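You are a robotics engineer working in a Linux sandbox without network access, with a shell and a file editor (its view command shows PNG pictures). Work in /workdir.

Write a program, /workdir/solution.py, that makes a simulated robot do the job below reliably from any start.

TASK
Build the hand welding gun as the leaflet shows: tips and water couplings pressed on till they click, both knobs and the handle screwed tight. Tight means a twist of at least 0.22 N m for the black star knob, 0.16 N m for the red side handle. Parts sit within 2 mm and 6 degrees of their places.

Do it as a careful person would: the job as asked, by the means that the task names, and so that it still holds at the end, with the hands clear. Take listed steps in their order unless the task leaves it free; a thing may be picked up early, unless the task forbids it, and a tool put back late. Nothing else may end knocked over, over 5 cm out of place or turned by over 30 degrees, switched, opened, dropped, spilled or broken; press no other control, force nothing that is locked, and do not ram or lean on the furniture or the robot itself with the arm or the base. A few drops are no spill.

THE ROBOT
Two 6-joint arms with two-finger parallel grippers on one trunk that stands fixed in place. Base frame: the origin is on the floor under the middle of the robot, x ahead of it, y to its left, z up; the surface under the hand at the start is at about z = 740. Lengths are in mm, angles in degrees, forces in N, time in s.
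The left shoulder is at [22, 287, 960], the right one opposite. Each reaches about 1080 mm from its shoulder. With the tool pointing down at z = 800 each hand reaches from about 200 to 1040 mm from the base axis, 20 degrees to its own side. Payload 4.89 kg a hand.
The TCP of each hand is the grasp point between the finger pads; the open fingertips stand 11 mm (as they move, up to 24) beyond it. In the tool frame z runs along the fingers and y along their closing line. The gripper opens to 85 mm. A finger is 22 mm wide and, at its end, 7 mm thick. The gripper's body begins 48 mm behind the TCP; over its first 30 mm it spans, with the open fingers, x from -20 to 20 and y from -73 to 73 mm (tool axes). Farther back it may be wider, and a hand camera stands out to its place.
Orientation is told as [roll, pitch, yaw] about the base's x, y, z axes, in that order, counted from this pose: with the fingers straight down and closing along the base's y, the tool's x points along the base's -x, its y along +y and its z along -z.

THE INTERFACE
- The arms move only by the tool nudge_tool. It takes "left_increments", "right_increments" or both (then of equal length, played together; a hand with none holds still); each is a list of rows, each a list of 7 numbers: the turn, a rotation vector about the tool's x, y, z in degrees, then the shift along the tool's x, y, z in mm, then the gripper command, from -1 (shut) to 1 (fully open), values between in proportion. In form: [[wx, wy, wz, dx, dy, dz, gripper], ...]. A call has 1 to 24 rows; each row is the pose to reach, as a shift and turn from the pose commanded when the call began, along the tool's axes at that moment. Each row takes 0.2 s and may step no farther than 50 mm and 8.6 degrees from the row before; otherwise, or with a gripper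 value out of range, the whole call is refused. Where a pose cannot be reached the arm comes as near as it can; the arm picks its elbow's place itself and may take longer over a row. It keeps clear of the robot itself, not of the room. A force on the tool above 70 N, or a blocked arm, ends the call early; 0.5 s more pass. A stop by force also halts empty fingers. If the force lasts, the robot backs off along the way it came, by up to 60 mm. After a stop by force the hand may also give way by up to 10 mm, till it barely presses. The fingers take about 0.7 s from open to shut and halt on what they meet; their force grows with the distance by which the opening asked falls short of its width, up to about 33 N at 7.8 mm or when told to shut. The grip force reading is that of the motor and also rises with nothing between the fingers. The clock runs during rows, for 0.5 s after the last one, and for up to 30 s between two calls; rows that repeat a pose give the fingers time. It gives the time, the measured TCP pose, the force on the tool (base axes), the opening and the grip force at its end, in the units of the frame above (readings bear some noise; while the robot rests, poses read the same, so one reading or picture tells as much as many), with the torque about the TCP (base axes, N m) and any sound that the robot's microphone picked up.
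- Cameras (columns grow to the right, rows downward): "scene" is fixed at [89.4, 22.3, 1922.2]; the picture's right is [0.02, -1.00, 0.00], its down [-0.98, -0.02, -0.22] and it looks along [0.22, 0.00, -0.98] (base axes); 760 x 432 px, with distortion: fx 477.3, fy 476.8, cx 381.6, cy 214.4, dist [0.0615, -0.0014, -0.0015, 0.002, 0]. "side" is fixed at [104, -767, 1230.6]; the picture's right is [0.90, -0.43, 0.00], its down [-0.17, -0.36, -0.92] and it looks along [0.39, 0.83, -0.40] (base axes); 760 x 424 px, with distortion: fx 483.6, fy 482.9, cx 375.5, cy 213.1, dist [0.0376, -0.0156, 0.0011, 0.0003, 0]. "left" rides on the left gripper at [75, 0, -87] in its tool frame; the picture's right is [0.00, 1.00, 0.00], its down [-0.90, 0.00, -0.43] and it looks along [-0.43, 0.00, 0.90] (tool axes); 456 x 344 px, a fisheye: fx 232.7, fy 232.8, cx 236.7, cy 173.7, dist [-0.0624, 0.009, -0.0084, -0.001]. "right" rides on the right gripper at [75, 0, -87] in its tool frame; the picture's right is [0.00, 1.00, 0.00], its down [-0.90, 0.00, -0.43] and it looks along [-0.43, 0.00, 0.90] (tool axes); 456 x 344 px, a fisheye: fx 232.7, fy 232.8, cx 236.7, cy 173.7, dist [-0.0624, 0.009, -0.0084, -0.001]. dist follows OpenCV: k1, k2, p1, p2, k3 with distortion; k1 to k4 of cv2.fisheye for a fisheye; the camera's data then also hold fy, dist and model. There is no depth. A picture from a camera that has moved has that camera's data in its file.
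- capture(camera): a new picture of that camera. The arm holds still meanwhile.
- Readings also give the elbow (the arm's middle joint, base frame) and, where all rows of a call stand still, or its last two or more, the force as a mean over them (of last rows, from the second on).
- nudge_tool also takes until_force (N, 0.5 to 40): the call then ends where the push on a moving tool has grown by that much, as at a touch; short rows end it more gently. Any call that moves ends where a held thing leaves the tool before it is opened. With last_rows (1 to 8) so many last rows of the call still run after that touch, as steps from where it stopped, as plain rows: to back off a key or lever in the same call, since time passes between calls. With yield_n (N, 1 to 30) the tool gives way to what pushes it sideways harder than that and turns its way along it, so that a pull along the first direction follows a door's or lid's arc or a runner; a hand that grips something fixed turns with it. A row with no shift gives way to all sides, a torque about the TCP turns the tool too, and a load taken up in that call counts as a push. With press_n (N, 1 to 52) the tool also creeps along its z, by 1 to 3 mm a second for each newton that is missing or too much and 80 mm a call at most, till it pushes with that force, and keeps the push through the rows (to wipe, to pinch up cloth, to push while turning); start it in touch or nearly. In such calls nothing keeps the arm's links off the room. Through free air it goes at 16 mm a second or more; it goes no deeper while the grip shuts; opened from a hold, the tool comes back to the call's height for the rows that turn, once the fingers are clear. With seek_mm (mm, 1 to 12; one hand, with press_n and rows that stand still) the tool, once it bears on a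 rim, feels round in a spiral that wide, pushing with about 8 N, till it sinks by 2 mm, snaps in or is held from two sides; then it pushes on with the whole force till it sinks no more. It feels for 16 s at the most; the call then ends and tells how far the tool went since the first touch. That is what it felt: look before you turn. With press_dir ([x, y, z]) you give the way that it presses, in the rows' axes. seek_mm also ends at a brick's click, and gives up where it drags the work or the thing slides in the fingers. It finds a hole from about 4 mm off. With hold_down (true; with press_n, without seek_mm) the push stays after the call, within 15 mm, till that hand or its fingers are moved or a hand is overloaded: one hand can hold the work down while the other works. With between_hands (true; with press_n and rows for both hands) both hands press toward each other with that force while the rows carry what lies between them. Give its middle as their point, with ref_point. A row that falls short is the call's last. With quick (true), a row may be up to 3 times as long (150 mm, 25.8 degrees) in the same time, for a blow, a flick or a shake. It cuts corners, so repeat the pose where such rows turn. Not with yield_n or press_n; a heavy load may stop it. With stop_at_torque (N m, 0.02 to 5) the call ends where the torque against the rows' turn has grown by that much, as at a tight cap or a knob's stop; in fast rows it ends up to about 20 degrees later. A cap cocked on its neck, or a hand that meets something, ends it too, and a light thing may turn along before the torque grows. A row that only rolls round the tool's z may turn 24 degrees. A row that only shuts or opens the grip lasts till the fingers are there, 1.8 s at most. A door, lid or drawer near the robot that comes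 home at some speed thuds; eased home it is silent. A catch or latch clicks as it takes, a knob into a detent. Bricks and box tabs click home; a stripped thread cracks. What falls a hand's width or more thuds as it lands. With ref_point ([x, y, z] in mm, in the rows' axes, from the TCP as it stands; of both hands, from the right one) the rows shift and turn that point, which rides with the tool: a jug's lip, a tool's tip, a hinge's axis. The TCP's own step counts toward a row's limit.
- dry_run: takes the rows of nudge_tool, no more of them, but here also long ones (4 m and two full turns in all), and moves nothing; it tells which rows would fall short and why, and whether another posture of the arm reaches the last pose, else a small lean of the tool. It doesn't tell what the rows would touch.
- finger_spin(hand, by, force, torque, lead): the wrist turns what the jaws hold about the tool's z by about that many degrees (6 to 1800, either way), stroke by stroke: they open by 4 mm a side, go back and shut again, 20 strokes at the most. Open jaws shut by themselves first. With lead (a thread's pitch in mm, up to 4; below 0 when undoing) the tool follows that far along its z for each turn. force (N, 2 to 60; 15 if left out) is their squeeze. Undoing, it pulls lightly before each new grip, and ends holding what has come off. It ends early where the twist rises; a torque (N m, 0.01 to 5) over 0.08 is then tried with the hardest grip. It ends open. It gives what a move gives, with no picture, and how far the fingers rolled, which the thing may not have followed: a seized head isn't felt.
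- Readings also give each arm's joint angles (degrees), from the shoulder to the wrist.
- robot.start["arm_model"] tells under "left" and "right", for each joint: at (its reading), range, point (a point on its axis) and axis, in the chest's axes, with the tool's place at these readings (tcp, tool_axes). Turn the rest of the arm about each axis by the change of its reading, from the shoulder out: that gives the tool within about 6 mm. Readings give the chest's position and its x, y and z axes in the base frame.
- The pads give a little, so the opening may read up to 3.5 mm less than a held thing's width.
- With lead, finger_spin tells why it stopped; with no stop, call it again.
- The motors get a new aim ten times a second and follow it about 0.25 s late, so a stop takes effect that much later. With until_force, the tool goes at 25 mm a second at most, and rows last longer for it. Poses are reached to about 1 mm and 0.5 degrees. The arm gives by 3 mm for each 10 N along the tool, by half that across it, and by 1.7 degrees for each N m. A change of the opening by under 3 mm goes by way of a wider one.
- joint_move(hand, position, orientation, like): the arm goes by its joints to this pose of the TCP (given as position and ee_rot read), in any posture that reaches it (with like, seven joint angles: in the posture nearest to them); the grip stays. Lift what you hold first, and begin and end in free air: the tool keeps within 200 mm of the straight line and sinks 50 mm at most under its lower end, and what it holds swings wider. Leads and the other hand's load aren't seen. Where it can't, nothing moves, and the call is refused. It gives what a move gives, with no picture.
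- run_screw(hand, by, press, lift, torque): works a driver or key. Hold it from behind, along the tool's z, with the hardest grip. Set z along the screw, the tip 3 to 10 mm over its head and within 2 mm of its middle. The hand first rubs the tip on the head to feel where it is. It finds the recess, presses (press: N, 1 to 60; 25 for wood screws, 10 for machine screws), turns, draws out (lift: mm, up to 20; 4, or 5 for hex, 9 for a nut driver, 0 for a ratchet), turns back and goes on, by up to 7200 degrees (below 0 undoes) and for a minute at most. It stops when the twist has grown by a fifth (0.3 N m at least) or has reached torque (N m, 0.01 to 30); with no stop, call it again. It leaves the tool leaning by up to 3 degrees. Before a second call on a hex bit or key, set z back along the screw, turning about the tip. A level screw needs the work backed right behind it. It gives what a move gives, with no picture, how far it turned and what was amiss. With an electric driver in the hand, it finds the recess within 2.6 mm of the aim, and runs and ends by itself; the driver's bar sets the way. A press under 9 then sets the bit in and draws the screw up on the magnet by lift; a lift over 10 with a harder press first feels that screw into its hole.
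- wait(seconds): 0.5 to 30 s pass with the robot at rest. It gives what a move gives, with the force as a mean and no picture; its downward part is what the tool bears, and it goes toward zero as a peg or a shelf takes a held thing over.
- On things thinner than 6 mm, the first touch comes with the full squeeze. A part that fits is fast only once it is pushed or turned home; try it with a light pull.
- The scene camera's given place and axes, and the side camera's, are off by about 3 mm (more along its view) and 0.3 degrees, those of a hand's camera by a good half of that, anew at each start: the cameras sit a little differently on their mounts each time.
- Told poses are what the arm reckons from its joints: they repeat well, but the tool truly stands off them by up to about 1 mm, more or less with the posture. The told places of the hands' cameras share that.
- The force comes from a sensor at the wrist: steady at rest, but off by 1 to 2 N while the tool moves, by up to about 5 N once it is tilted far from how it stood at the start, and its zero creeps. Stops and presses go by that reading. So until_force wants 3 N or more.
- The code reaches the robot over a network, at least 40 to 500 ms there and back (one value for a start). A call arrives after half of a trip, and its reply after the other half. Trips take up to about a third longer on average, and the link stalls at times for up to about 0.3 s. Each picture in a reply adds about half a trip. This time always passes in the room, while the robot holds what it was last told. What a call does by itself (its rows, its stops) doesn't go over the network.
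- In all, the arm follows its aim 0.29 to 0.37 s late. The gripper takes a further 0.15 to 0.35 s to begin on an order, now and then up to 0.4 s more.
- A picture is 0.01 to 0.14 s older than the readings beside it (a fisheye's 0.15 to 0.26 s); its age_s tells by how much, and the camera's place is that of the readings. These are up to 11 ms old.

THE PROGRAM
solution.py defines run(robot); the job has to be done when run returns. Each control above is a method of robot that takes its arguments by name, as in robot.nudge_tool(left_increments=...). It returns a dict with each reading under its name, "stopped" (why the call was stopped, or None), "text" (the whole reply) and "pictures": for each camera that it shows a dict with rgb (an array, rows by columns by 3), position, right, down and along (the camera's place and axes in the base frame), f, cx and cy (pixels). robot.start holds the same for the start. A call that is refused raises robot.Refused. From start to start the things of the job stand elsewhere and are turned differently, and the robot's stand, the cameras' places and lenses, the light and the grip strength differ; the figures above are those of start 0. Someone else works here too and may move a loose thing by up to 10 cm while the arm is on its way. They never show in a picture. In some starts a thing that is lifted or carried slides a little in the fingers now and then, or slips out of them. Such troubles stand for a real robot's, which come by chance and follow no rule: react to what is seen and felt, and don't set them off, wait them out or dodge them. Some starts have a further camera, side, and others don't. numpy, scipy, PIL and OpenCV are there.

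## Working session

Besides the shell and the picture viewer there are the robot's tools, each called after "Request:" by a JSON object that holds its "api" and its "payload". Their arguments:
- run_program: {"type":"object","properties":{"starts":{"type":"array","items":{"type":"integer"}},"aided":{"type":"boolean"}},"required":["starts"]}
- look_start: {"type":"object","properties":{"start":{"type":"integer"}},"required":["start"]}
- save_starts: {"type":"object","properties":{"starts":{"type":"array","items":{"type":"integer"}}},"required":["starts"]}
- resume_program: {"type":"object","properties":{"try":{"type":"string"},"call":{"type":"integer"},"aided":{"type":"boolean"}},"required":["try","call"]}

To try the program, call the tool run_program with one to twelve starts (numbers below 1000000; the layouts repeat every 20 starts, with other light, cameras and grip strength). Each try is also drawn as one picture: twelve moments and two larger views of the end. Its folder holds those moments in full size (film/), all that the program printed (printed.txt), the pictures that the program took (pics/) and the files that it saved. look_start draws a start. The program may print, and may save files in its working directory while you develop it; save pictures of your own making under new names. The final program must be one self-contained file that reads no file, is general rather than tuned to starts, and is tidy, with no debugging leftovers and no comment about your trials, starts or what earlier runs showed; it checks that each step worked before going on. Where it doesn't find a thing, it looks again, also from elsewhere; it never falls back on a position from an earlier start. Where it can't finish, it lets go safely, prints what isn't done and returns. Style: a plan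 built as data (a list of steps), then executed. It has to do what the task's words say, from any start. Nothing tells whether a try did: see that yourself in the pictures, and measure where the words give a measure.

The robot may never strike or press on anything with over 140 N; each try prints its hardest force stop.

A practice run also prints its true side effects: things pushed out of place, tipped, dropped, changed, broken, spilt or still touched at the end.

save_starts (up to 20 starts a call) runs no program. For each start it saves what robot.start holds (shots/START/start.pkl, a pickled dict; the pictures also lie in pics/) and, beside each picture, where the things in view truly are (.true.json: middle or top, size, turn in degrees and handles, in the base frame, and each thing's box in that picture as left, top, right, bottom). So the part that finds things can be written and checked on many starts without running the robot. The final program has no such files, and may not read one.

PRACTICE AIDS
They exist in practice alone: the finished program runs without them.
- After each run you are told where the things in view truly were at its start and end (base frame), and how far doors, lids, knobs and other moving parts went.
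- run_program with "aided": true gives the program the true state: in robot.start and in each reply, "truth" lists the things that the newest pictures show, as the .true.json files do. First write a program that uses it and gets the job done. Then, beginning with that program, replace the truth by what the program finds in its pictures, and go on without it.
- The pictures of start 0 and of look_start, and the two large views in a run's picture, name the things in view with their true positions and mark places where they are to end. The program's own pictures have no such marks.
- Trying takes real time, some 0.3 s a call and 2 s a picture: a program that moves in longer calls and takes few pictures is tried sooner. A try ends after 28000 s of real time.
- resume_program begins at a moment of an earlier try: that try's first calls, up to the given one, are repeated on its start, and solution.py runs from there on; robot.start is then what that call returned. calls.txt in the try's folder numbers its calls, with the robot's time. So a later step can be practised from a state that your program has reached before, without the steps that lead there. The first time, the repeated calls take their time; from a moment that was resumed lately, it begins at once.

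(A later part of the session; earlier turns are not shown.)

```bash
cd /workdir && cat src/d_vision.py src/dd_ground.py src/e_detect.py
```

```text
# ------------------------------------------------------------------ pictures

class View:
    """One picture of a hand's fisheye camera, with the place it was taken from."""

    def __init__(self, picture, side, tool, opening, mount):
        self.rgb = np.asarray(picture["rgb"], np.float32)
        self.focal = np.array([picture["f"], picture["fy"]])
        self.centre = np.array([picture["cx"], picture["cy"]])
        self.lens = np.r_[np.asarray(picture["dist"], float)[::-1], 1.0]
        axes = np.array([picture["right"], picture["down"], picture["along"]], float).T
        self.told = pose(picture["position"], Rotation.from_matrix(axes).as_matrix())
        self.side, self.tool, self.opening = side, tool, opening
        self.remount(mount)

    def remount(self, mount):
        self.frame = self.told @ mount
        self.eye = self.frame[:3, 3]
        height, width = self.rgb.shape[:2]
        clear = np.zeros((height, width), np.uint8)
        cv2.circle(clear, (width // 2, height // 2), int(0.485 * width), 1, -1)
        clear[:4] = clear[-4:] = 0
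        for x0, x1, y0, y1, z0, z1 in gripper_boxes(self.opening)[:-2]:
            corners = np.array(list(itertools.product((x0 - 1, x1 + 1), (y0 - 1, y1 + 1), (z0, z1 + 1))))
            outline = cv2.convexHull(self.project(apply(self.tool, corners)).astype(np.int32))
            cv2.fillConvexPoly(clear, outline, 0)
        self.clear = clear

    def pixels(self, local):
        """Pixels of points given in the camera's axes."""
        off_axis = np.hypot(local[..., 0], local[..., 1]) + 1e-9
        angle = np.minimum(np.arctan2(off_axis, local[..., 2]), 1.5)
        scale = angle * np.polyval(self.lens, angle ** 2) / off_axis
        return local[..., :2] * scale[..., None] * self.focal + self.centre

    def project(self, points):
        return self.pixels(apply(inverse(self.frame), points))

    def shows(self, pixels):
        return sample(self.clear, pixels, cv2.INTER_NEAREST) > 0

    def edge_offsets(self, pixels, normals, reach):
        """How far along each normal the likeliest edge lies, and how distinct it is (0 to 1)."""
        along = np.arange(-reach - 1.5, reach + 1.51, 0.5)
        lines = pixels[:, None] + along[None, :, None] * normals[:, None]
        sideways = (normals[:, ::-1] * (-1, 1))[:, None]
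        profile = sum(sample(self.rgb, lines + k * sideways, cv2.INTER_CUBIC) for k in (-1, 0, 1)) / 3
        slope = np.linalg.norm(profile[:, 3:] - profile[:, :-3], axis=2) / 1.5
        along = (along[3:] + along[:-3]) / 2
        before, here, after = slope[:, :-2], slope[:, 1:-1], slope[:, 2:]
        merit = np.where((here >= after) & (here > before),
                         here ** 0.7 * np.exp(-(along[1:-1] / reach) ** 2), 0)
        best = np.arange(len(pixels)), merit.argmax(1)
        a, b, c = before[best], here[best], after[best]
        found = merit[best] > 0
        offsets = along[1:-1][best[1]] + 0.25 * (a - c) / np.minimum(a - 2 * b + c, -1e-6)
        return np.where(found, offsets, 0), found * b ** 2 / (b ** 2 + 12.0 ** 2)


def sample(image, pixels, how=cv2.INTER_LINEAR):
    grid = np.asarray(pixels, np.float32)
    if grid.ndim == 2:
        return cv2.remap(image, grid[None], None, how)[0]
    return cv2.remap(image, grid, None, how)


def visible_edges(shape, view, local, blockers):
    """The edge points that a view shows of a shape at pose local (in the camera's axes)."""
    eye = inverse(local)[:3, 3]
    points, tangents = shape.edges(eye)
    pixels = view.pixels(apply(local, points))
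    keep = view.shows(pixels) & (np.abs((unit(eye - points) * tangents).sum(1)) < 0.95)
    keep[keep] = ~shape.hides(points[keep], eye)
    for other, place in blockers:
        into = inverse(place) @ view.frame
        keep[keep] = ~other.hides(apply(into @ local, points[keep]), into[:3, 3], 0.5)
    points, tangents, pixels = points[keep], tangents[keep], pixels[keep]
    direction = unit(view.pixels(apply(local, points + 0.1 * tangents)) - pixels)
    return points, pixels, direction[:, ::-1] * (1, -1)


def adjust(shape, views, local_pose, sigma, reaches, blockers=()):
    """Finds the numbers for which local_pose(view, numbers) lays the shape on the pictures' edges.

    sigma tells how far each number may be from zero. Also gives the share of the edges that
    are borne out by the pictures.
    """
    sigma = np.asarray(sigma, float)
    free = np.flatnonzero(sigma)
    numbers, support = np.zeros(len(sigma)), 0.0
    stiffness = (0.6 / sigma[free]) ** 2
    for reach in reaches:
        slopes, misses, weights = [], [], []
        for view in views:
            points, pixels, normals = visible_edges(shape, view, local_pose(view, numbers), blockers)
            if len(points) == 0:
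                continue
            offsets, distinct = view.edge_offsets(pixels, normals, reach)
            moved = [view.pixels(apply(local_pose(view, numbers + 0.01 * np.eye(len(sigma))[k]), points))
                     for k in free]
            slopes.append(((np.array(moved) - pixels) * normals).sum(2).T / 0.01)
            misses.append(offsets)
            weights.append(distinct)
        if sum(map(len, misses)) < 12:
            return numbers, 0.0
        slopes, misses, weights = np.vstack(slopes), np.concatenate(misses), np.concatenate(weights)
        change = np.zeros(len(free))
        for softness in (1.0, 0.6, 0.4, 0.3, 0.25, 0.25):
            weight = weights / (1 + ((misses - slopes @ change) / (softness * reach)) ** 2)
            change = np.linalg.solve(slopes.T @ (slopes * weight[:, None]) + np.diag(stiffness),
                                     slopes.T @ (weight * misses) - stiffness * numbers[free])
        numbers[free] += change
        support = float(np.mean(weights * np.exp(-(misses - slopes @ change) ** 2)))
    return numbers, support


ON_BENCH = (8, 8, 0, 0, 0, 15)


def fit(shape, guess, views, sigma=ON_BENCH, reaches=(5, 4, 3, 2, 1.5), about=None, blockers=()):
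    """The pose near guess that suits the pictures best, and its support; sigma is in about's axes."""
    about = pose(guess[:3, 3]) if about is None else about
    relative = inverse(about) @ guess
    numbers, support = adjust(shape, views, lambda view, n: inverse(view.frame) @ about @ step(n) @ relative,
                              sigma, reaches, blockers)
    return about @ step(numbers) @ relative, support


# ------------------------------------------------------------------ obstacles

class Ground:
    """The height of whatever stands on the bench, on a millimetre grid."""

    ORIGIN, SIZE = np.array([-100, -1100]), np.array([1700, 2400])

    def __init__(self, things):
        self.grown = {0: np.full(self.SIZE, TABLE, np.float32)}
        for thing in things:
            self.add(thing)

    def _under(self, thing):
        origin, heights, _ = thing.kind.shape.relief(thing.frame)
        x, y = np.clip(origin - self.ORIGIN, 0, self.SIZE - heights.shape)
        return self.grown[0][x:x + heights.shape[0], y:y + heights.shape[1]], heights

    def add(self, thing):
        window, heights = self._under(thing)
        np.maximum(window, heights, out=window, casting="unsafe")

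    def is_taken(self, thing):
        """Whether something else stands on much of a thing's place."""
        window, heights = self._under(thing)
        return np.mean(window[heights > 0] > TABLE) > 0.35

    def headroom(self, points, margin):
        """How far some points could sink before one meets an obstacle, widened by margin."""
        if margin not in self.grown:
            disc = cv2.getStructuringElement(cv2.MORPH_ELLIPSE, (2 * margin + 1,) * 2)
            self.grown[margin] = cv2.dilate(self.grown[0], disc)
        x, y = np.clip(points[:, :2] + 0.5 - self.ORIGIN, 0, self.SIZE - 1).astype(int).T
        return float((points[:, 2] - self.grown[margin][x, y]).min())


# ------------------------------------------------------------------ finding things by colour and outline

# Each material from shade to glare, in multiples of the bench's colour.
MATERIALS = {
    "bench": [(0.55, 0.55, 0.55), (1.25, 1.25, 1.26)],
    "black": [(0.12, 0.115, 0.12), (0.9, 0.84, 0.9)],
    "steel": [(0.8, 0.76, 0.79), (3.0, 2.83, 3.0)],
    "cream": [(1.1, 1.0, 0.94), (3.0, 2.76, 2.7)],
    "copper": [(0.6, 0.33, 0.22), (1.7, 1.08, 0.83), (3.6, 2.7, 2.2)],
    "brass": [(0.5, 0.38, 0.15), (1.55, 1.25, 0.72), (3.0, 2.6, 1.7)],
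    "yellow": [(1.2, 0.9, 0.3), (2.1, 1.66, 0.68), (3.0, 2.4, 1.1)],
    "red": [(0.7, 0.13, 0.12), (1.45, 0.5, 0.45), (1.9, 1.0, 1.0)],
    "blue": [(0.2, 0.35, 0.8), (0.65, 0.83, 1.4), (1.1, 1.25, 1.8)],
    "navy": [(0.35, 0.42, 0.55), (0.95, 1.0, 1.17)],
    "teal": [(0.45, 0.53, 0.57), (1.1, 1.15, 1.23)],
}
CHANNEL = {name: k for k, name in enumerate(MATERIALS)}
CELL, STOREY = 2.0, 4.0             # grid of the search, across and upward
HALF_SHEET = 200                    # pixels for 45 degrees in a view turned to look straight down


def bench_colour(views):
    """The colour that the bench has in one camera's pictures."""
    return np.median([np.median(v.rgb[40:190, 130:330].reshape(-1, 3), 0) for v in views], 0)


def materials_of(rgb, bench):
    """For each pixel and material, how much better that material suits it than the bench does."""
    def tone(colours):
        logs = np.log(colours + 0.08 * bench) - np.log(bench)
        return np.c_[logs.mean(1), logs[:, 0] - logs[:, 1], logs[:, 2] - logs[:, 1]].astype(np.float32)

    pixels, likeness = tone(rgb), []
    for shades in MATERIALS.values():
        shades = np.exp(ndimage.zoom(np.log(shades), (12 / len(shades), 1), order=1))
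        tones = tone(np.minimum(shades * bench, 255.0))
        spread = 0.022 + 0.2 * np.linalg.norm(tones[:, 1:], axis=1)
        weights = np.c_[np.full(len(tones), 0.12), spread, spread].astype(np.float32) ** -2
        gaps = weights @ pixels.T ** 2 - 2 * (weights * tones) @ pixels.T + (weights * tones ** 2).sum(1)[:, None]
        likeness.append((1 + gaps.min(0) / 6) ** -4)
    likeness = np.array(likeness).T
    rivals = likeness[:, :1] + 0.03
    shares = likeness / (likeness + rivals)
    shares[:, 0] = likeness[:, 0] / (rivals[:, 0] + likeness[:, 1:].max(1) / 2)
    return shares


class Evidence:
    """The materials that some views show above a stretch of the bench, known things left out."""

    def __init__(self, views, bench, low, high, known=()):
        self.origin = np.floor(np.array(low) / CELL).astype(int)
        self.size = np.ceil(np.array(high) / CELL).astype(int) - self.origin
        self.views, self.storeys = views, {}
        self.sheets = [self._sheet(view, bench[view.side], known) for view in views]

    @staticmethod
    def _sheet(view, bench, known):
        """The view as seen straight down: weighted material shares, and last the weight."""
        slopes = np.stack(np.mgrid[-HALF_SHEET:HALF_SHEET, -HALF_SHEET:HALF_SHEET], -1) / HALF_SHEET
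        rays = unit(np.dstack([slopes, -np.ones(slopes.shape[:2])]))
        pixels = view.project(view.eye + rays)
        weight = view.shows(pixels) * np.clip(-rays[..., 2] - 0.69, 0, 1) ** 2 * (1000 / (view.eye[2] - TABLE)) ** 2
        for thing in known:
            for solid in thing.kind.shape.solids:
                corners = apply(thing.frame, solid.corners) - view.eye
                corners = HALF_SHEET * (1 + corners[:, 1::-1] / np.maximum(-corners[:, 2:], 10))
                outline = cv2.convexHull(np.round(corners).astype(np.int32))
                cv2.polylines(cv2.fillConvexPoly(weight, outline, 0), [outline], True, 0, 3)
        seen = weight > 0
        sheet = np.zeros((*weight.shape, len(MATERIALS) + 1), np.float32)
        sheet[seen, :-1] = materials_of(sample(view.rgb, pixels)[seen], bench) * weight[seen, None]
        sheet[..., -1] = weight
        return sheet

    def storey(self, level):
        """Material shares (0 to 255) on the grid at one height; middling where nothing is seen."""
        if level not in self.storeys:
            total = np.zeros((*self.size, len(MATERIALS) + 1), np.float32) + 0.004
            total[..., -1] = 0.01
            for view, sheet in zip(self.views, self.sheets):
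                reach = (view.eye[2] - TABLE - level * STOREY) / CELL
                foot = view.eye[:2] / CELL - self.origin
                low, high = np.clip([foot - reach, foot + reach], 0, self.size).astype(int)
                if np.all(high > low):
                    x, y = HALF_SHEET * (1 + (low - foot) / reach)
                    mapping = np.array([[HALF_SHEET / reach, 0, y], [0, HALF_SHEET / reach, x]])
                    total[low[0]:high[0], low[1]:high[1]] += cv2.warpAffine(
                        sheet, mapping, tuple(map(int, high - low))[::-1], flags=cv2.INTER_LINEAR | cv2.WARP_INVERSE_MAP)
            self.storeys[level] = (255 * total[..., :-1] / total[..., -1:]).astype(np.uint8)
        return self.storeys[level]

    def share(self, cells, height, colour):
        """Share of a material at grid cells, 0 to 1."""
        x, y = np.clip(cells[..., 0], 0, self.size[0] - 1), np.clip(cells[..., 1], 0, self.size[1] - 1)
        return self.storey(round(height / STOREY))[x, y, CHANNEL[colour]] / 255

    def search(self, kind, rest, count):
        """The likeliest few poses of a kind of thing lying in one of its rests, with their scores."""
        places, heights, colours, inside = stencil(kind, rest)
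        period = kind.period_at(kind.rests[rest])
        yaws = np.arange(-period / 2, period / 2, np.clip(250 / kind.radius, 2, 15)) if period else np.zeros(1)
        if kind is LEAFLET:
            yaws = yaws[np.abs(yaws) < 40]
        offsets = np.round(np.einsum("aij,pj->pai", turn(yaws[:, None] * UP)[:, :2, :2], places - places[0]) / CELL)
        offsets = offsets.astype(int)
        cells = np.argwhere(self.storey(round(heights[0] / STOREY))[..., CHANNEL[colours[0]]] > 115)
        turns = np.tile(np.arange(len(yaws)), len(cells))
        cells, scores = np.repeat(cells, len(yaws), 0), np.zeros(len(turns))
        for k in range(len(places)):
            share = self.share(cells + offsets[k, turns], heights[k], colours[k])
            scores += (share if inside[k] else 1 - share) / len(places)
            if k % 6 == 5 and len(scores) > 4000:
                best = np.argpartition(-scores, len(scores) // 2)[:len(scores) // 2]
                cells, turns, scores = cells[best], turns[best], scores[best]
        found = []
        while len(found) < count and np.any(scores > 0.58):
            k = scores.argmax()
            frame = flat(*(cells[k] + self.origin) * CELL, TABLE, yaws[turns[k]]) @ flat(*-places[0], 0)
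            found.append((frame @ kind.rests[rest], scores[k]))
            alike = (period < 360) | (np.abs(wrap(yaws[turns] - yaws[turns[k]])) < 100)
            scores[alike & (np.linalg.norm(cells - cells[k], axis=1) * CELL < min(6 + kind.radius / 2, 35))] = 0
        return found


@functools.cache
def stencil(kind, rest):
    """Test points of a resting thing: place, height, material, and whether it should be there."""
    frame = kind.rests[rest]
    origin, heights, colours = kind.shape.relief(frame, border=6)
    gap, nearest = ndimage.distance_transform_edt(colours == "", return_indices=True)
    holes = [apply(frame, centre)[:2] - origin for centre, _ in kind.shape.holes] if abs(frame[2, 2]) > 0.99 else []
    grid = np.stack(np.indices(heights.shape), -1)
    whole = heights < 200
    for centre, (_, radius) in zip(holes, kind.shape.holes):
        whole &= np.linalg.norm(grid - centre, axis=2) > radius + 0.5

    def scatter(mask, count):
        cells = np.argwhere(mask)
        chosen = [cells[ndimage.distance_transform_edt(mask)[mask].argmax()]]
        distance = np.full(len(cells), np.inf)
        while len(chosen) < min(count, len(cells)):
            distance = np.minimum(distance, np.linalg.norm(cells - chosen[-1], axis=1))
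            chosen.append(cells[distance.argmax()])
        return chosen

    areas = {c: ndimage.binary_erosion(whole & (colours == c), iterations=2 if kind.radius > 30 else 1)
             for c in dict.fromkeys(solid.colour for solid in kind.shape.solids)}
    areas = sorted((area for area in areas.values() if area.sum() > 12), key=lambda area: -area.sum())
    total = sum(area.sum() ** 0.5 for area in areas)
    points = [(k / 48 * total / area.sum() ** 0.5, cell, True) for area in areas
              for k, cell in enumerate(scatter(area, round(48 * area.sum() ** 0.5 / total)))]
    rim = (gap > 3) & (gap <= 4.5) & whole[tuple(nearest)]
    points += [((k + 1) / 32, cell, False) for k, cell in enumerate(scatter(rim, 32))]
    points += [(0.3, np.round(centre).astype(int), False) for centre in holes for _ in range(8 // len(holes))]
    _, cells, inside = zip(*sorted(points, key=lambda point: point[0]))
    source = tuple(nearest[(slice(None), *np.transpose(cells))])
    return np.array(cells) + origin, heights[source], colours[source], inside


def best_views(views, point, count):
    """The views that show a point largest and most squarely."""
    def worth(view):
        away = view.eye - point
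        return view.shows(view.project([point]))[0] * unit(away)[2] ** 2 / np.linalg.norm(away)

    return sorted((view for view in views if worth(view) > 0), key=worth)[-count:]


Sighting = namedtuple("Sighting", "merit thing")


def refit(thing, views, others, slack=4.0, reaches=(4, 3, 2, 1.5)):
    """A resting thing's pose as the views show it, and its support."""
    kind, middle = thing.kind, thing.middle
    blockers = [(other.kind.shape, other.frame) for other in others
                if np.linalg.norm(other.middle - middle) < other.kind.radius + kind.radius + 60]
    turning = slack * 100 / max(kind.radius, 30) if kind.period_at(thing.frame) else 0
    return fit(kind.shape, thing.frame, views, (slack, slack, 0, 0, 0, turning), reaches, pose(middle), blockers)


def tips_in(tray, evidence):
    """The ways in which a tray may hold tips, scored by whether copper shows there."""
    for y, yaw in itertools.product(GROOVES, (0, 180)):
        groove = tray.frame @ flat(0, y, TIP_IN_TRAY, yaw)
        cells = np.round(apply(groove, [(x, 0, 0) for x in (-4, 0, 4)])[:, :2] / CELL).astype(int) - evidence.origin
        copper, cream = (evidence.share(cells, TIP_IN_TRAY + 4, colour).mean() for colour in ("copper", "cream"))
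        yield groove @ step((-TIP.middle[2], 0, 0, 0, 90, 0)), 0.8 if copper > cream + 0.03 else 0.0


def sightings(evidence, kind, count, known):
    """Candidates for a kind of thing, rated by both colour and outline."""
    trays = [thing for thing in known if thing.kind is TRAY]
    guesses = [(frame, score) for rest in range(len(kind.rests))
               for frame, score in evidence.search(kind, rest, count + (2 if kind.radius < 30 else 5))
               if not any(tray.covers(apply(frame, kind.middle)) for tray in trays)]
    if kind is TIP:
        guesses += [guess for tray in trays for guess in tips_in(tray, evidence)]
    for frame, score in guesses:
        thing = Thing(kind, frame)
        views = best_views(evidence.views, thing.middle, 4)
        if kind.radius > 150:
            thing.frame, _ = refit(thing, views, known, 15, (12, 10, 8, 6, 5))
        thing.frame, support = refit(thing, views, known)
        yield Sighting((score - 0.45) * support, thing)


def find(views, bench, low, high, wanted, known):
    """The things of a list of kinds that the views show between two corners, beside the known ones."""
    wanted, found = list(wanted), []
    for smallest in (150, 30, 0):
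        kinds = [kind for kind in dict.fromkeys(wanted) if kind.radius >= smallest]
        if not kinds:
            continue
        solid = [thing for thing in known + found if thing.kind is not TRAY]
        evidence, ground = Evidence(views, bench, low, high, solid), Ground(solid)
        candidates = [s for kind in kinds for s in sightings(evidence, kind, wanted.count(kind), known + found)]
        for merit, thing in sorted(candidates, key=lambda sighting: -sighting.merit):
            if merit > 0.06 and thing.kind in wanted and not ground.is_taken(thing):
                thing.merit = merit
                wanted.remove(thing.kind)
                found.append(thing)
                ground.add(thing)
        wanted = [kind for kind in wanted if kind.radius < smallest]
    return found
```

```bash
cd /workdir && cat src/f_arm.py src/g_plan.py src/h_scene.py
```

```text
# ------------------------------------------------------------------ one arm

POINTING_DOWN = np.diag([-1.0, 1.0, -1.0])
FULLY_OPEN = 85.0

# swing and twist are the turns of the first and the last joint; wrist holds the middles of the wrist's joints.
Posture = namedtuple("Posture", "swing twist wrist")


class Trouble(Exception):
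    """A step did not go as it should."""


def hand_at(position, yaw=0.0, pitch=0.0):
    """A tool pose; with a positive pitch the camera swings down toward the bench."""
    return pose(position, turn((0, 0, yaw)) @ turn((0, pitch, 0)) @ POINTING_DOWN)


def lean_of(tool):
    """How far the fingers are from pointing straight down."""
    return float(np.degrees(np.arccos(np.clip(-tool[2, 2], -1, 1))))


class Arm:
    def __init__(self, robot, side):
        self.robot, self.side = robot, side
        self.mount = np.eye(4)          # correction of the camera's told place
        self.jig = None                 # the jig's pose as this arm reckons it
        self.asked = FULLY_OPEN         # opening last asked for
        self._take(robot.start)
        self.aim, self.arrivals = self.tool, 6      # the commanded pose; readings it rests on
        self._measure(robot.start)

    def _measure(self, start):
        """Takes the lengths of the links from the robot's model of itself."""
        model = start["arm_model"][self.side]
        chest = pose(start["chest position"], np.array(start["chest axes"], float).T)
        used = [k for k, axis in enumerate(model["axis"]) if np.any(axis)]
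        axes = unit(np.array(model["axis"], float)[used] @ chest[:3, :3].T)
        self.base, shoulder, elbow, wrist, knuckle, flange = apply(chest, np.array(model["point"], float)[used])
        hinge, down = axes[1], self.tool[:3, 2]
        link = unit(np.cross(hinge, down))
        self.offset = (knuckle - self.base) @ hinge
        self.handedness = np.sign(np.cross(flange - self.base, hinge)[2])
        self.link, self.hand = (flange - knuckle) @ link, (self.position - flange) @ down
        self.stretch = sum(np.linalg.norm(np.cross(b - a, hinge)) for a, b in ((shoulder, elbow), (elbow, wrist)))
        self.roll = bearing(link @ self.tool[:3, :3]) - model["at"][-1] * axes[-1, 2]

    def _take(self, reply):
        side = self.side
        rotation = Rotation.from_euler("xyz", reply[side + "_ee_rot"], degrees=True).as_matrix()
        self.tool = pose(reply[side + "_position"], rotation @ POINTING_DOWN)
        self.force = np.array(reply[side + "_ft_force"], float)
        self.torque = np.array(reply[side + "_wrist_torque"], float)
        self.opening = float(reply[side + "_gripper_width"])
        self.stopped, self.text = reply.get("stopped"), reply.get("text", "")
        return reply

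    @property
    def position(self):
        return self.tool[:3, 3].copy()

    def solve(self, target):
        """The posture that reaches a tool pose; None if the pose is too far, too near or twisted too much."""
        down = target[:3, 2]
        flange = target[:3, 3] - self.hand * down
        out = flange - self.base
        radius = np.hypot(out[0], out[1])
        if radius < abs(self.offset) + 60:
            return None
        swing = np.radians(bearing(out)) + self.handedness * np.arccos(self.offset / radius)
        hinge = np.array([np.cos(swing), np.sin(swing), 0])
        link = unit(np.array([hinge[1] * down[2], -hinge[0] * down[2], hinge[0] * down[1] - hinge[1] * down[0]]))
        knuckle = flange - self.link * link
        wrist = knuckle - self.offset * hinge
        twist = wrap(bearing(link @ target[:3, :3]) - self.roll)
        if 0.203 < np.linalg.norm(wrist - self.base) / self.stretch < 0.985 and abs(twist) < 166:
            return Posture(np.degrees(swing), twist, np.array([wrist, knuckle, flange]))
        return None

    def way_to(self, target, start=None, stride=35.0, twist=7.5):
        """Poses that lead to target: straight, but round the arm's own base and within the wrist's range."""
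        start = self.aim if start is None else start
        spin = yaw_of(target @ inverse(start))
        first, last = self.solve(start), self.solve(target)
        if first and last:
            spin += 360 * round((wrap(last.swing - first.swing) + last.twist - first.twist - spin) / 360)
        lean = turn_of(turn((0, 0, -spin)) @ target[:3, :3] @ start[:3, :3].T)
        shift = target[:3, 3] - start[:3, 3]
        count = int(max(np.linalg.norm(shift) / stride, (abs(spin) + np.linalg.norm(lean)) / twist)) + 1
        nearest = min(340, *(np.linalg.norm((end[:3, 3] - self.base)[:2]) for end in (start, target)))
        poses = []
        for t in np.arange(1, count + 1) / count:
            place = start[:3, 3] + t * shift
            out = (place - self.base) * (1, 1, 0)
            place += unit(out) * max(0, nearest - np.linalg.norm(out))
            poses.append(pose(place, turn((0, 0, t * spin)) @ turn(t * lean) @ start[:3, :3]))
        return poses

    def _rows(self, poses):
        grip = 2 * self.asked / FULLY_OPEN - 1
        relative = [inverse(self.aim) @ p for p in poses]
        return {self.side + "_increments": [[*map(float, turn_of(p)), *map(float, p[:3, 3]), grip] for p in relative]}

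    def would_reach(self, poses):
        """Asks the robot whether the arm can pass through these poses."""
        path = [self.aim]
        for target in poses:
            path += self.way_to(target, path[-1], stride=400, twist=90)
        try:
            return "would fall short" not in self.robot.dry_run(**self._rows(path[1:]))["text"]
        except self.robot.Refused:
            return True

    def _arrived(self, goal):
        """Keeps track of the commanded pose, which is lost whenever a move ends somewhere else."""
        miss = None if goal is None else np.r_[self.position - goal[:3, 3], turn_of(self.tool @ inverse(goal))]
        if miss is None or np.abs(miss).max() > 1.5:
            self.aim, self.arrivals = self.tool, 0
        else:
            self.arrivals = min(self.arrivals + 1, 6)
            miss /= self.arrivals
            self.aim = pose(goal[:3, 3] + miss[:3], turn(miss[3:]) @ goal[:3, :3])

    def play(self, poses, opening=None, **options):
        """Runs through a list of tool poses; only a move that feels its way may be stopped."""
        if opening is not None:
            self.asked = float(np.clip(opening, 0, FULLY_OPEN))
        for first in range(0, len(poses), 24):
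            stretch = poses[first:first + 24]
            moves = any(not np.allclose(p, self.aim) for p in stretch)
            self._take(self.robot.nudge_tool(**self._rows(stretch), **options))
            if self.stopped or "press_n" in options:
                self._arrived(None)
            elif moves:
                self._arrived(stretch[-1])
            if self.stopped and (not options or "left the tool" in self.stopped):
                raise Trouble(self.stopped)
            if self.stopped:
                break

    def move(self, target, opening=None, stride=35.0, **options):
        self.play(self.way_to(target, stride=stride) + [target], opening, **options)

    def grip(self, opening):
        self.play([self.aim], opening)

    def feel(self, target, force=4.5):
        """Moves toward target until something is touched; tells how far short of it the hand is."""
        direction = unit(target[:3, 3] - self.position)
        self.move(target, stride=4.5, until_force=force)
        return float((target[:3, 3] - self.position) @ direction)

    def press(self, direction, force, rows=4, **options):
        self.play([self.aim] * rows, press_n=force, press_dir=list(map(float, direction @ self.aim[:3, :3])), **options)

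    def spin(self, **options):
        self._take(self.robot.finger_spin(hand=self.side, **options))
        self._arrived(None)
        self.asked = self.opening

    def look(self):
        picture = self.robot.capture(camera=self.side)["pictures"][self.side]
        return View(picture, self.side, self.tool, self.opening, self.mount)


# ------------------------------------------------------------------ choosing how to hold a part

Hold = namedtuple("Hold", "cost frame width")               # frame: the tool in the part's frame
Berth = namedtuple("Berth", "cost part tool opening")       # a hand on a part that rests or sits somewhere
Way = namedtuple("Way", "cost arm hold take put")

ROOM = ((0.0, 8, 6), (0.7, 6, 4), (2.0, 4, 2), (5.0, 3, 1))     # cost, gap of each open finger, margin round the hand
STEEPEST = 68                                                   # lean of the fingers
BALL = 75 * unit(np.array([(x, y, z) for x, y, z in itertools.product((-1, 0, 1), (-1, 0, 1), (-1, 0)) if x or y or z]))


@functools.cache
def hand_skin(opening):
    """Points on the outside of the hand, in the tool's frame."""
    points = []
    for box in gripper_boxes(opening):
        spacing = 4 if box[5] > -20 else 8
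        sides = [np.linspace(low, high, int((high - low) / spacing) + 2) for low, high in zip(box[::2], box[1::2])]
        grid = np.stack(np.meshgrid(*sides, indexing="ij"), -1)
        outside = np.ones(grid.shape[:3], bool)
        outside[1:-1, 1:-1, 1:-1] = False
        points.append(grid[outside])
    return np.vstack(points)


@functools.cache
def closing_skin(width, opening):
    """The same for all the room that the fingers sweep between two openings."""
    fingers = hand_skin(width)
    return np.vstack([hand_skin(opening), fingers[fingers[:, 2] > -15]])


@functools.cache
def holds_of(kind):
    holds = []
    for rank, grip in enumerate(kind.grips):
        for pitch, flip, offset, depth in itertools.product(
                range(-180, 180, 15), (0, 180)[:1 + (kind.period == 360)], (0, 6, -6), grip.depths):
            frame = (step((*grip.point, *grip.turned)) @ hand_at((0, 0, 0), flip, pitch)
                     @ pose((offset, 0, depth - reach_of_fingers(grip.width))))
            if any(lean_of(rest @ like @ frame) < STEEPEST for rest in kind.rests for like in (np.eye(4), flat(0, 0, 0, 180))):
                skin = apply(frame, closing_skin(grip.width + 5, min(grip.width + 16, FULLY_OPEN)))
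                if kind.shape.distance(skin[np.linalg.norm(skin - kind.middle, axis=1) < kind.radius + 45]).min() > 0.5:
                    holds.append(Hold(0.5 * min(rank, 2) + (depth < grip.depths[0]) + abs(offset) / 4, frame, grip.width))
    return holds


def lean_cost(tool):
    lean = lean_of(tool)
    return 1.5 * (lean / 15) ** 1.3 if lean < STEEPEST else np.inf


class Planner:
    """Finds ways for the arms to take a part and put it somewhere, among some obstacles."""

    def __init__(self, obstacles, arm_costs, shunned):
        self.ground, self.arm_costs, self.shunned = Ground(obstacles), arm_costs, shunned

    def berth(self, arm, hold, frames, twist, run_up=None):
        """The cheapest of several like poses of a part for a hand that holds it so, or None."""
        options = []
        for part in frames:
            tool = part @ hold.frame
            posture = arm.solve(tool)
            if posture and not any(side == arm.side and is_near(tool, other, 4, 10) for side, other in self.shunned):
                cost = lean_cost(tool) + abs(posture.twist - twist) / 400 + (abs(posture.twist) / 170) ** 4
                options.append((cost, part, tool, posture))
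        best = None
        for cost, part, tool, posture in sorted(options, key=lambda option: option[0]):
            if cost >= (best.cost if best else np.inf):
                break
            if self.ground.headroom((posture.wrist[:, None] + BALL).reshape(-1, 3), 15) < 0:
                continue
            for extra, gap, margin in ROOM:
                opening = min(hold.width + 2 * gap, FULLY_OPEN)
                points = apply(tool, closing_skin(hold.width, opening))
                if run_up is not None:
                    points = np.vstack([points, apply(tool, hand_skin(hold.width)) + run_up])
                if self.ground.headroom(points, margin) > 1.4:
                    if best is None or cost + extra < best.cost:
                        best = Berth(cost + extra, part, tool, opening)
                    break
        return best

    def way(self, thing, goals=None, run_up=None, coaxial=False, limit=np.inf):
        """The cheapest way to bring a thing to one of some poses (or just to take it), or None."""
        starts, best = thing.kind.alike(thing.frame), None

        def least(hold):
            ends = (starts, goals) if goals else (starts,)
            return hold.cost + sum(min(lean_cost(frame @ hold.frame) for frame in frames[:2]) for frames in ends)

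        holds = [hold for hold in holds_of(thing.kind)
                 if not coaxial or (lean_of(hold.frame) < 1 and abs(hold.frame[0, 3]) < 1)]
        for bound, hold in sorted(((least(hold), hold) for hold in holds), key=lambda pair: pair[0]):
            for arm, arm_cost in self.arm_costs.items():
                if bound + arm_cost >= limit:
                    continue
                present = arm.solve(arm.aim)
                take = self.berth(arm, hold, starts, present.twist if present else 0)
                put = take and goals and self.berth(arm, hold, goals, arm.solve(take.tool).twist, run_up)
                if take and (put or not goals):
                    cost = arm_cost + hold.cost + take.cost + (put.cost if goals else 0)
                    if cost < limit:
                        best, limit = Way(cost, arm, hold, take, put), cost
        return best


def is_near(first, second, distance, angle):
    return (np.linalg.norm(first[:3, 3] - second[:3, 3]) < distance
            and np.linalg.norm(turn_of(inverse(first) @ second)) < angle)


# ------------------------------------------------------------------ knowing the bench

SURVEY_HEIGHT = TABLE + 300
SURVEY_LINES = {"left": (750, 500, 250), "right": (0, -250, -500)}
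# Where a camera is calibrated from: the hand's yaw and pitch, and its offset from a landmark's middle.
CALIBRATION = ((0, 0, 0, 10), (80, 10, 0, -25), (120, -10, 0, 55), (-40, 20, 25, 10), (-80, 0, 0, 75), (-120, 10, 0, -45))


class Scene:
    """The two arms, and what is known of the things on the bench."""

    def __init__(self, robot):
        self.arms = [Arm(robot, side) for side in ("left", "right")]
        self.active = None          # the arm that is out over the bench
        self.jig, self.fixed, self.loose, self.mounted = None, [], [], []
        self.load = None            # the thing in the active hand, with its pose in the tool's frame
        self.bench = {}

    def things(self, without=None):
        built = [Thing(kind, self.jig.frame @ seat) for kind, seat in self.mounted]
        return [thing for thing in [self.jig, *self.fixed, *built, *self.loose] if thing not in (None, without)]

    def use(self, arm):
        """Makes room for an arm by parking the other."""
        if arm is not self.active:
            self.park()
            self.active = arm
        if arm.jig is not None:
            self.jig.frame = arm.jig

    def park(self):
        if self.active:
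            self.travel(self.active, hand_at((400, np.sign(self.active.base[1]) * 650, SURVEY_HEIGHT)), FULLY_OPEN)
            self.active = None

    def outline(self, arm, opening=None):
        """Points on the hand and its load, in the tool's frame."""
        points = [hand_skin(round(width)) for width in {arm.opening, opening or arm.opening}]
        if self.load:
            points.append(apply(self.load.frame, self.load.kind.skin))
        return np.vstack(points)

    def raised(self, arm, tool, opening=None, room=10.0, margin=6):
        """A tool pose, lifted until the hand and its load have room below them."""
        short = room - Ground(self.things()).headroom(apply(tool, self.outline(arm, opening)), margin)
        return shifted(tool, max(short, 0) * UP)

    def travel(self, arm, target, opening=None):
        """Takes a hand to target: up, over whatever stands in the way, and down."""
        self.use(arm)
        ground, outline = Ground(self.things()), self.outline(arm, opening)
        level = max(tool[2, 3] + 12 - ground.headroom(apply(tool, outline), 15)
                    for tool in [arm.aim] + arm.way_to(target, stride=15, twist=4))
        crossing = [shifted(tool, max(level - tool[2, 3], 0) * UP) for tool in [arm.aim] + arm.way_to(target)]
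        arm.play(arm.way_to(crossing[0], stride=25) + crossing[1:] + arm.way_to(target, crossing[-1], 25) + [target],
                 opening)
        if not is_near(arm.tool, target, 4, 3):
            raise Trouble("the hand did not get to its place")

    def views_from(self, arm, tools):
        views = []
        for tool in tools:
            if arm.solve(tool):
                with contextlib.suppress(Trouble):
                    self.travel(arm, tool, FULLY_OPEN)
                views.append(arm.look())
        return views

    def sweep(self, arm, distances):
        """Pictures of an arm's half of the bench from high up."""
        lines = enumerate(SURVEY_LINES[arm.side])
        return self.views_from(arm, [hand_at((x, y, SURVEY_HEIGHT)) for k, y in lines for x in distances[::(-1) ** k]])

    def calibrate(self, arm, landmark):
        """Finds how a hand's camera truly sits, from views of one thing; gives that thing's pose, or None."""
        tools = [hand_at((*landmark.middle[:2] + (x, y), TABLE + 150) + turn((0, 0, yaw)) @ (15 + 3 * pitch, 0, 0), yaw, pitch)
                 for yaw, pitch, x, y in CALIBRATION]
        tools = [tool for tool in tools if arm.solve(tool)]
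        if len(tools) < 4:
            return None
        views = self.views_from(arm, tools)
        numbers, support = adjust(
            landmark.kind.shape, views, lambda view, n: inverse(view.told @ step(n[:6])) @ landmark.frame @ step(n[6:]),
            (2, 2, 2, 0.2, 0.2, 0.2, 5, 5, 1, 0, 0, 3), (10, 8, 6, 5, 4, 3, 2, 1.5, 1.5))
        log("calibrated", arm.side, landmark.kind.name, numbers, support)
        if support < 0.5:
            return None
        arm.mount = step(numbers[:6])
        return landmark.frame @ step(numbers[6:])

    def workspace(self):
        """Two corners of the stretch of bench that the parts lie on."""
        corners = apply(self.jig.frame, [(-700, -295, 0), (640, 295, 0)])[:, :2]
        return corners.min(0), corners.max(0)

    def survey(self, parts):
        """Finds the jig, calibrates the cameras on it, and finds the parts and whatever stands about."""
        self.active = self.arms[1]
        views = []
        for distances in ((330, 500, 670), (415, 585, 755)):
            views += [view for arm in self.arms for view in self.sweep(arm, distances)]
            self.bench = {arm.side: bench_colour([view for view in views if view.side == arm.side]) for arm in self.arms}
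            self.jig = next(iter(find(views, self.bench, (200, -600), (1000, 800), [JIG], [])), None)
            if self.jig:
                break
        else:
            raise Trouble("the jig is nowhere to be seen")
        far = self.jig.frame[0, 3] + 170
        views += [view for arm in self.arms[::-1] for view in self.sweep(arm, (min(far, 830),) if far > 720 else ())]
        self.fixed = [Thing(BACKDROP, self.jig.frame)]
        self.fixed += find(views, self.bench, *self.workspace(), [LEAFLET], self.things())
        self.loose = find(views, self.bench, *self.workspace(), [RACK, TRAY, *parts], self.things())
        self.fixed += [thing for thing in self.loose if not thing.kind.grips]
        self.loose = [thing for thing in self.loose if thing.kind.grips]
        for arm in self.arms[::-1]:
            arm.jig = self.calibrate(arm, self.jig)
            if arm.jig is None:
                any(self.calibrate(arm, thing) is not None for thing in self.fixed if thing.kind is RACK)
        if all(arm.jig is None for arm in self.arms):
            raise Trouble("the jig cannot be measured")
        self.use(self.active)
        for view in views:
            view.remount(next(arm.mount for arm in self.arms if arm.side == view.side))
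        for thing in self.fixed[1:] + self.loose:
            thing.frame, _ = refit(thing, best_views(views, thing.middle, 4), self.things(thing), 4, (6, 4, 3, 2, 1.5))
            log("found", thing.kind.name, thing.middle, yaw_of(thing.frame), thing.frame[2, 2], thing.merit)

    def views_around(self, point):
        """Pictures of one spot from three sides, by whichever arm reaches it best."""
        tools = [hand_at((*point[:2], TABLE + 170), yaw) for yaw in (-110, 0, 110)]
        arm = max(self.arms, key=lambda arm: sum(bool(arm.solve(tool)) for tool in tools) + (arm is self.active) / 2)
        self.use(arm)
        return self.views_from(arm, [self.raised(arm, tool, FULLY_OPEN, 15, 15) for tool in tools])

    def search(self, kind, near=None):
        """Looks for a part near a point, and then all over the bench."""
        low, high = self.workspace()
        found = []
        if near is not None:
            found = find(self.views_around(near), self.bench, np.maximum(near[:2] - 230, low),
                         np.minimum(near[:2] + 230, high), [kind], self.things())
        if not found:
            distances = np.linspace(low[0] + 100, min(high[0] - 130, 830), 4)
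            views = [view for arm in self.arms for view in self.sweep(arm, distances)]
            found = find(views, self.bench, low, high, [kind], self.things())
        if not found:
            raise Trouble(f"the {kind.name} is nowhere to be seen")
        log("refound", kind.name, found[0].middle, found[0].frame[:3, 2], found[0].merit)
        self.loose += found
        return found[0]

    def check_on(self, thing, view):
        """Brings a loose thing's pose, and its neighbours', up to date from a close view; tells if it is there."""
        others, middle = self.things(thing), thing.middle[:2]
        seen = find([view], self.bench, middle - 130, middle + 130, [thing.kind], others)
        log("close look", thing.kind.name, [(t.middle - thing.middle, t.frame[:3, 2], yaw_of(t.frame), t.merit) for t in seen])
        if not seen:
            return False
        thing.frame = seen[0].frame
        for other in self.loose:
            if other is not thing and np.linalg.norm(other.middle[:2] - middle) < other.kind.radius + 60:
                frame, support = refit(other, [view], self.things(other), 2)
                if support > 0.5:
                    other.frame = frame
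        return True
```

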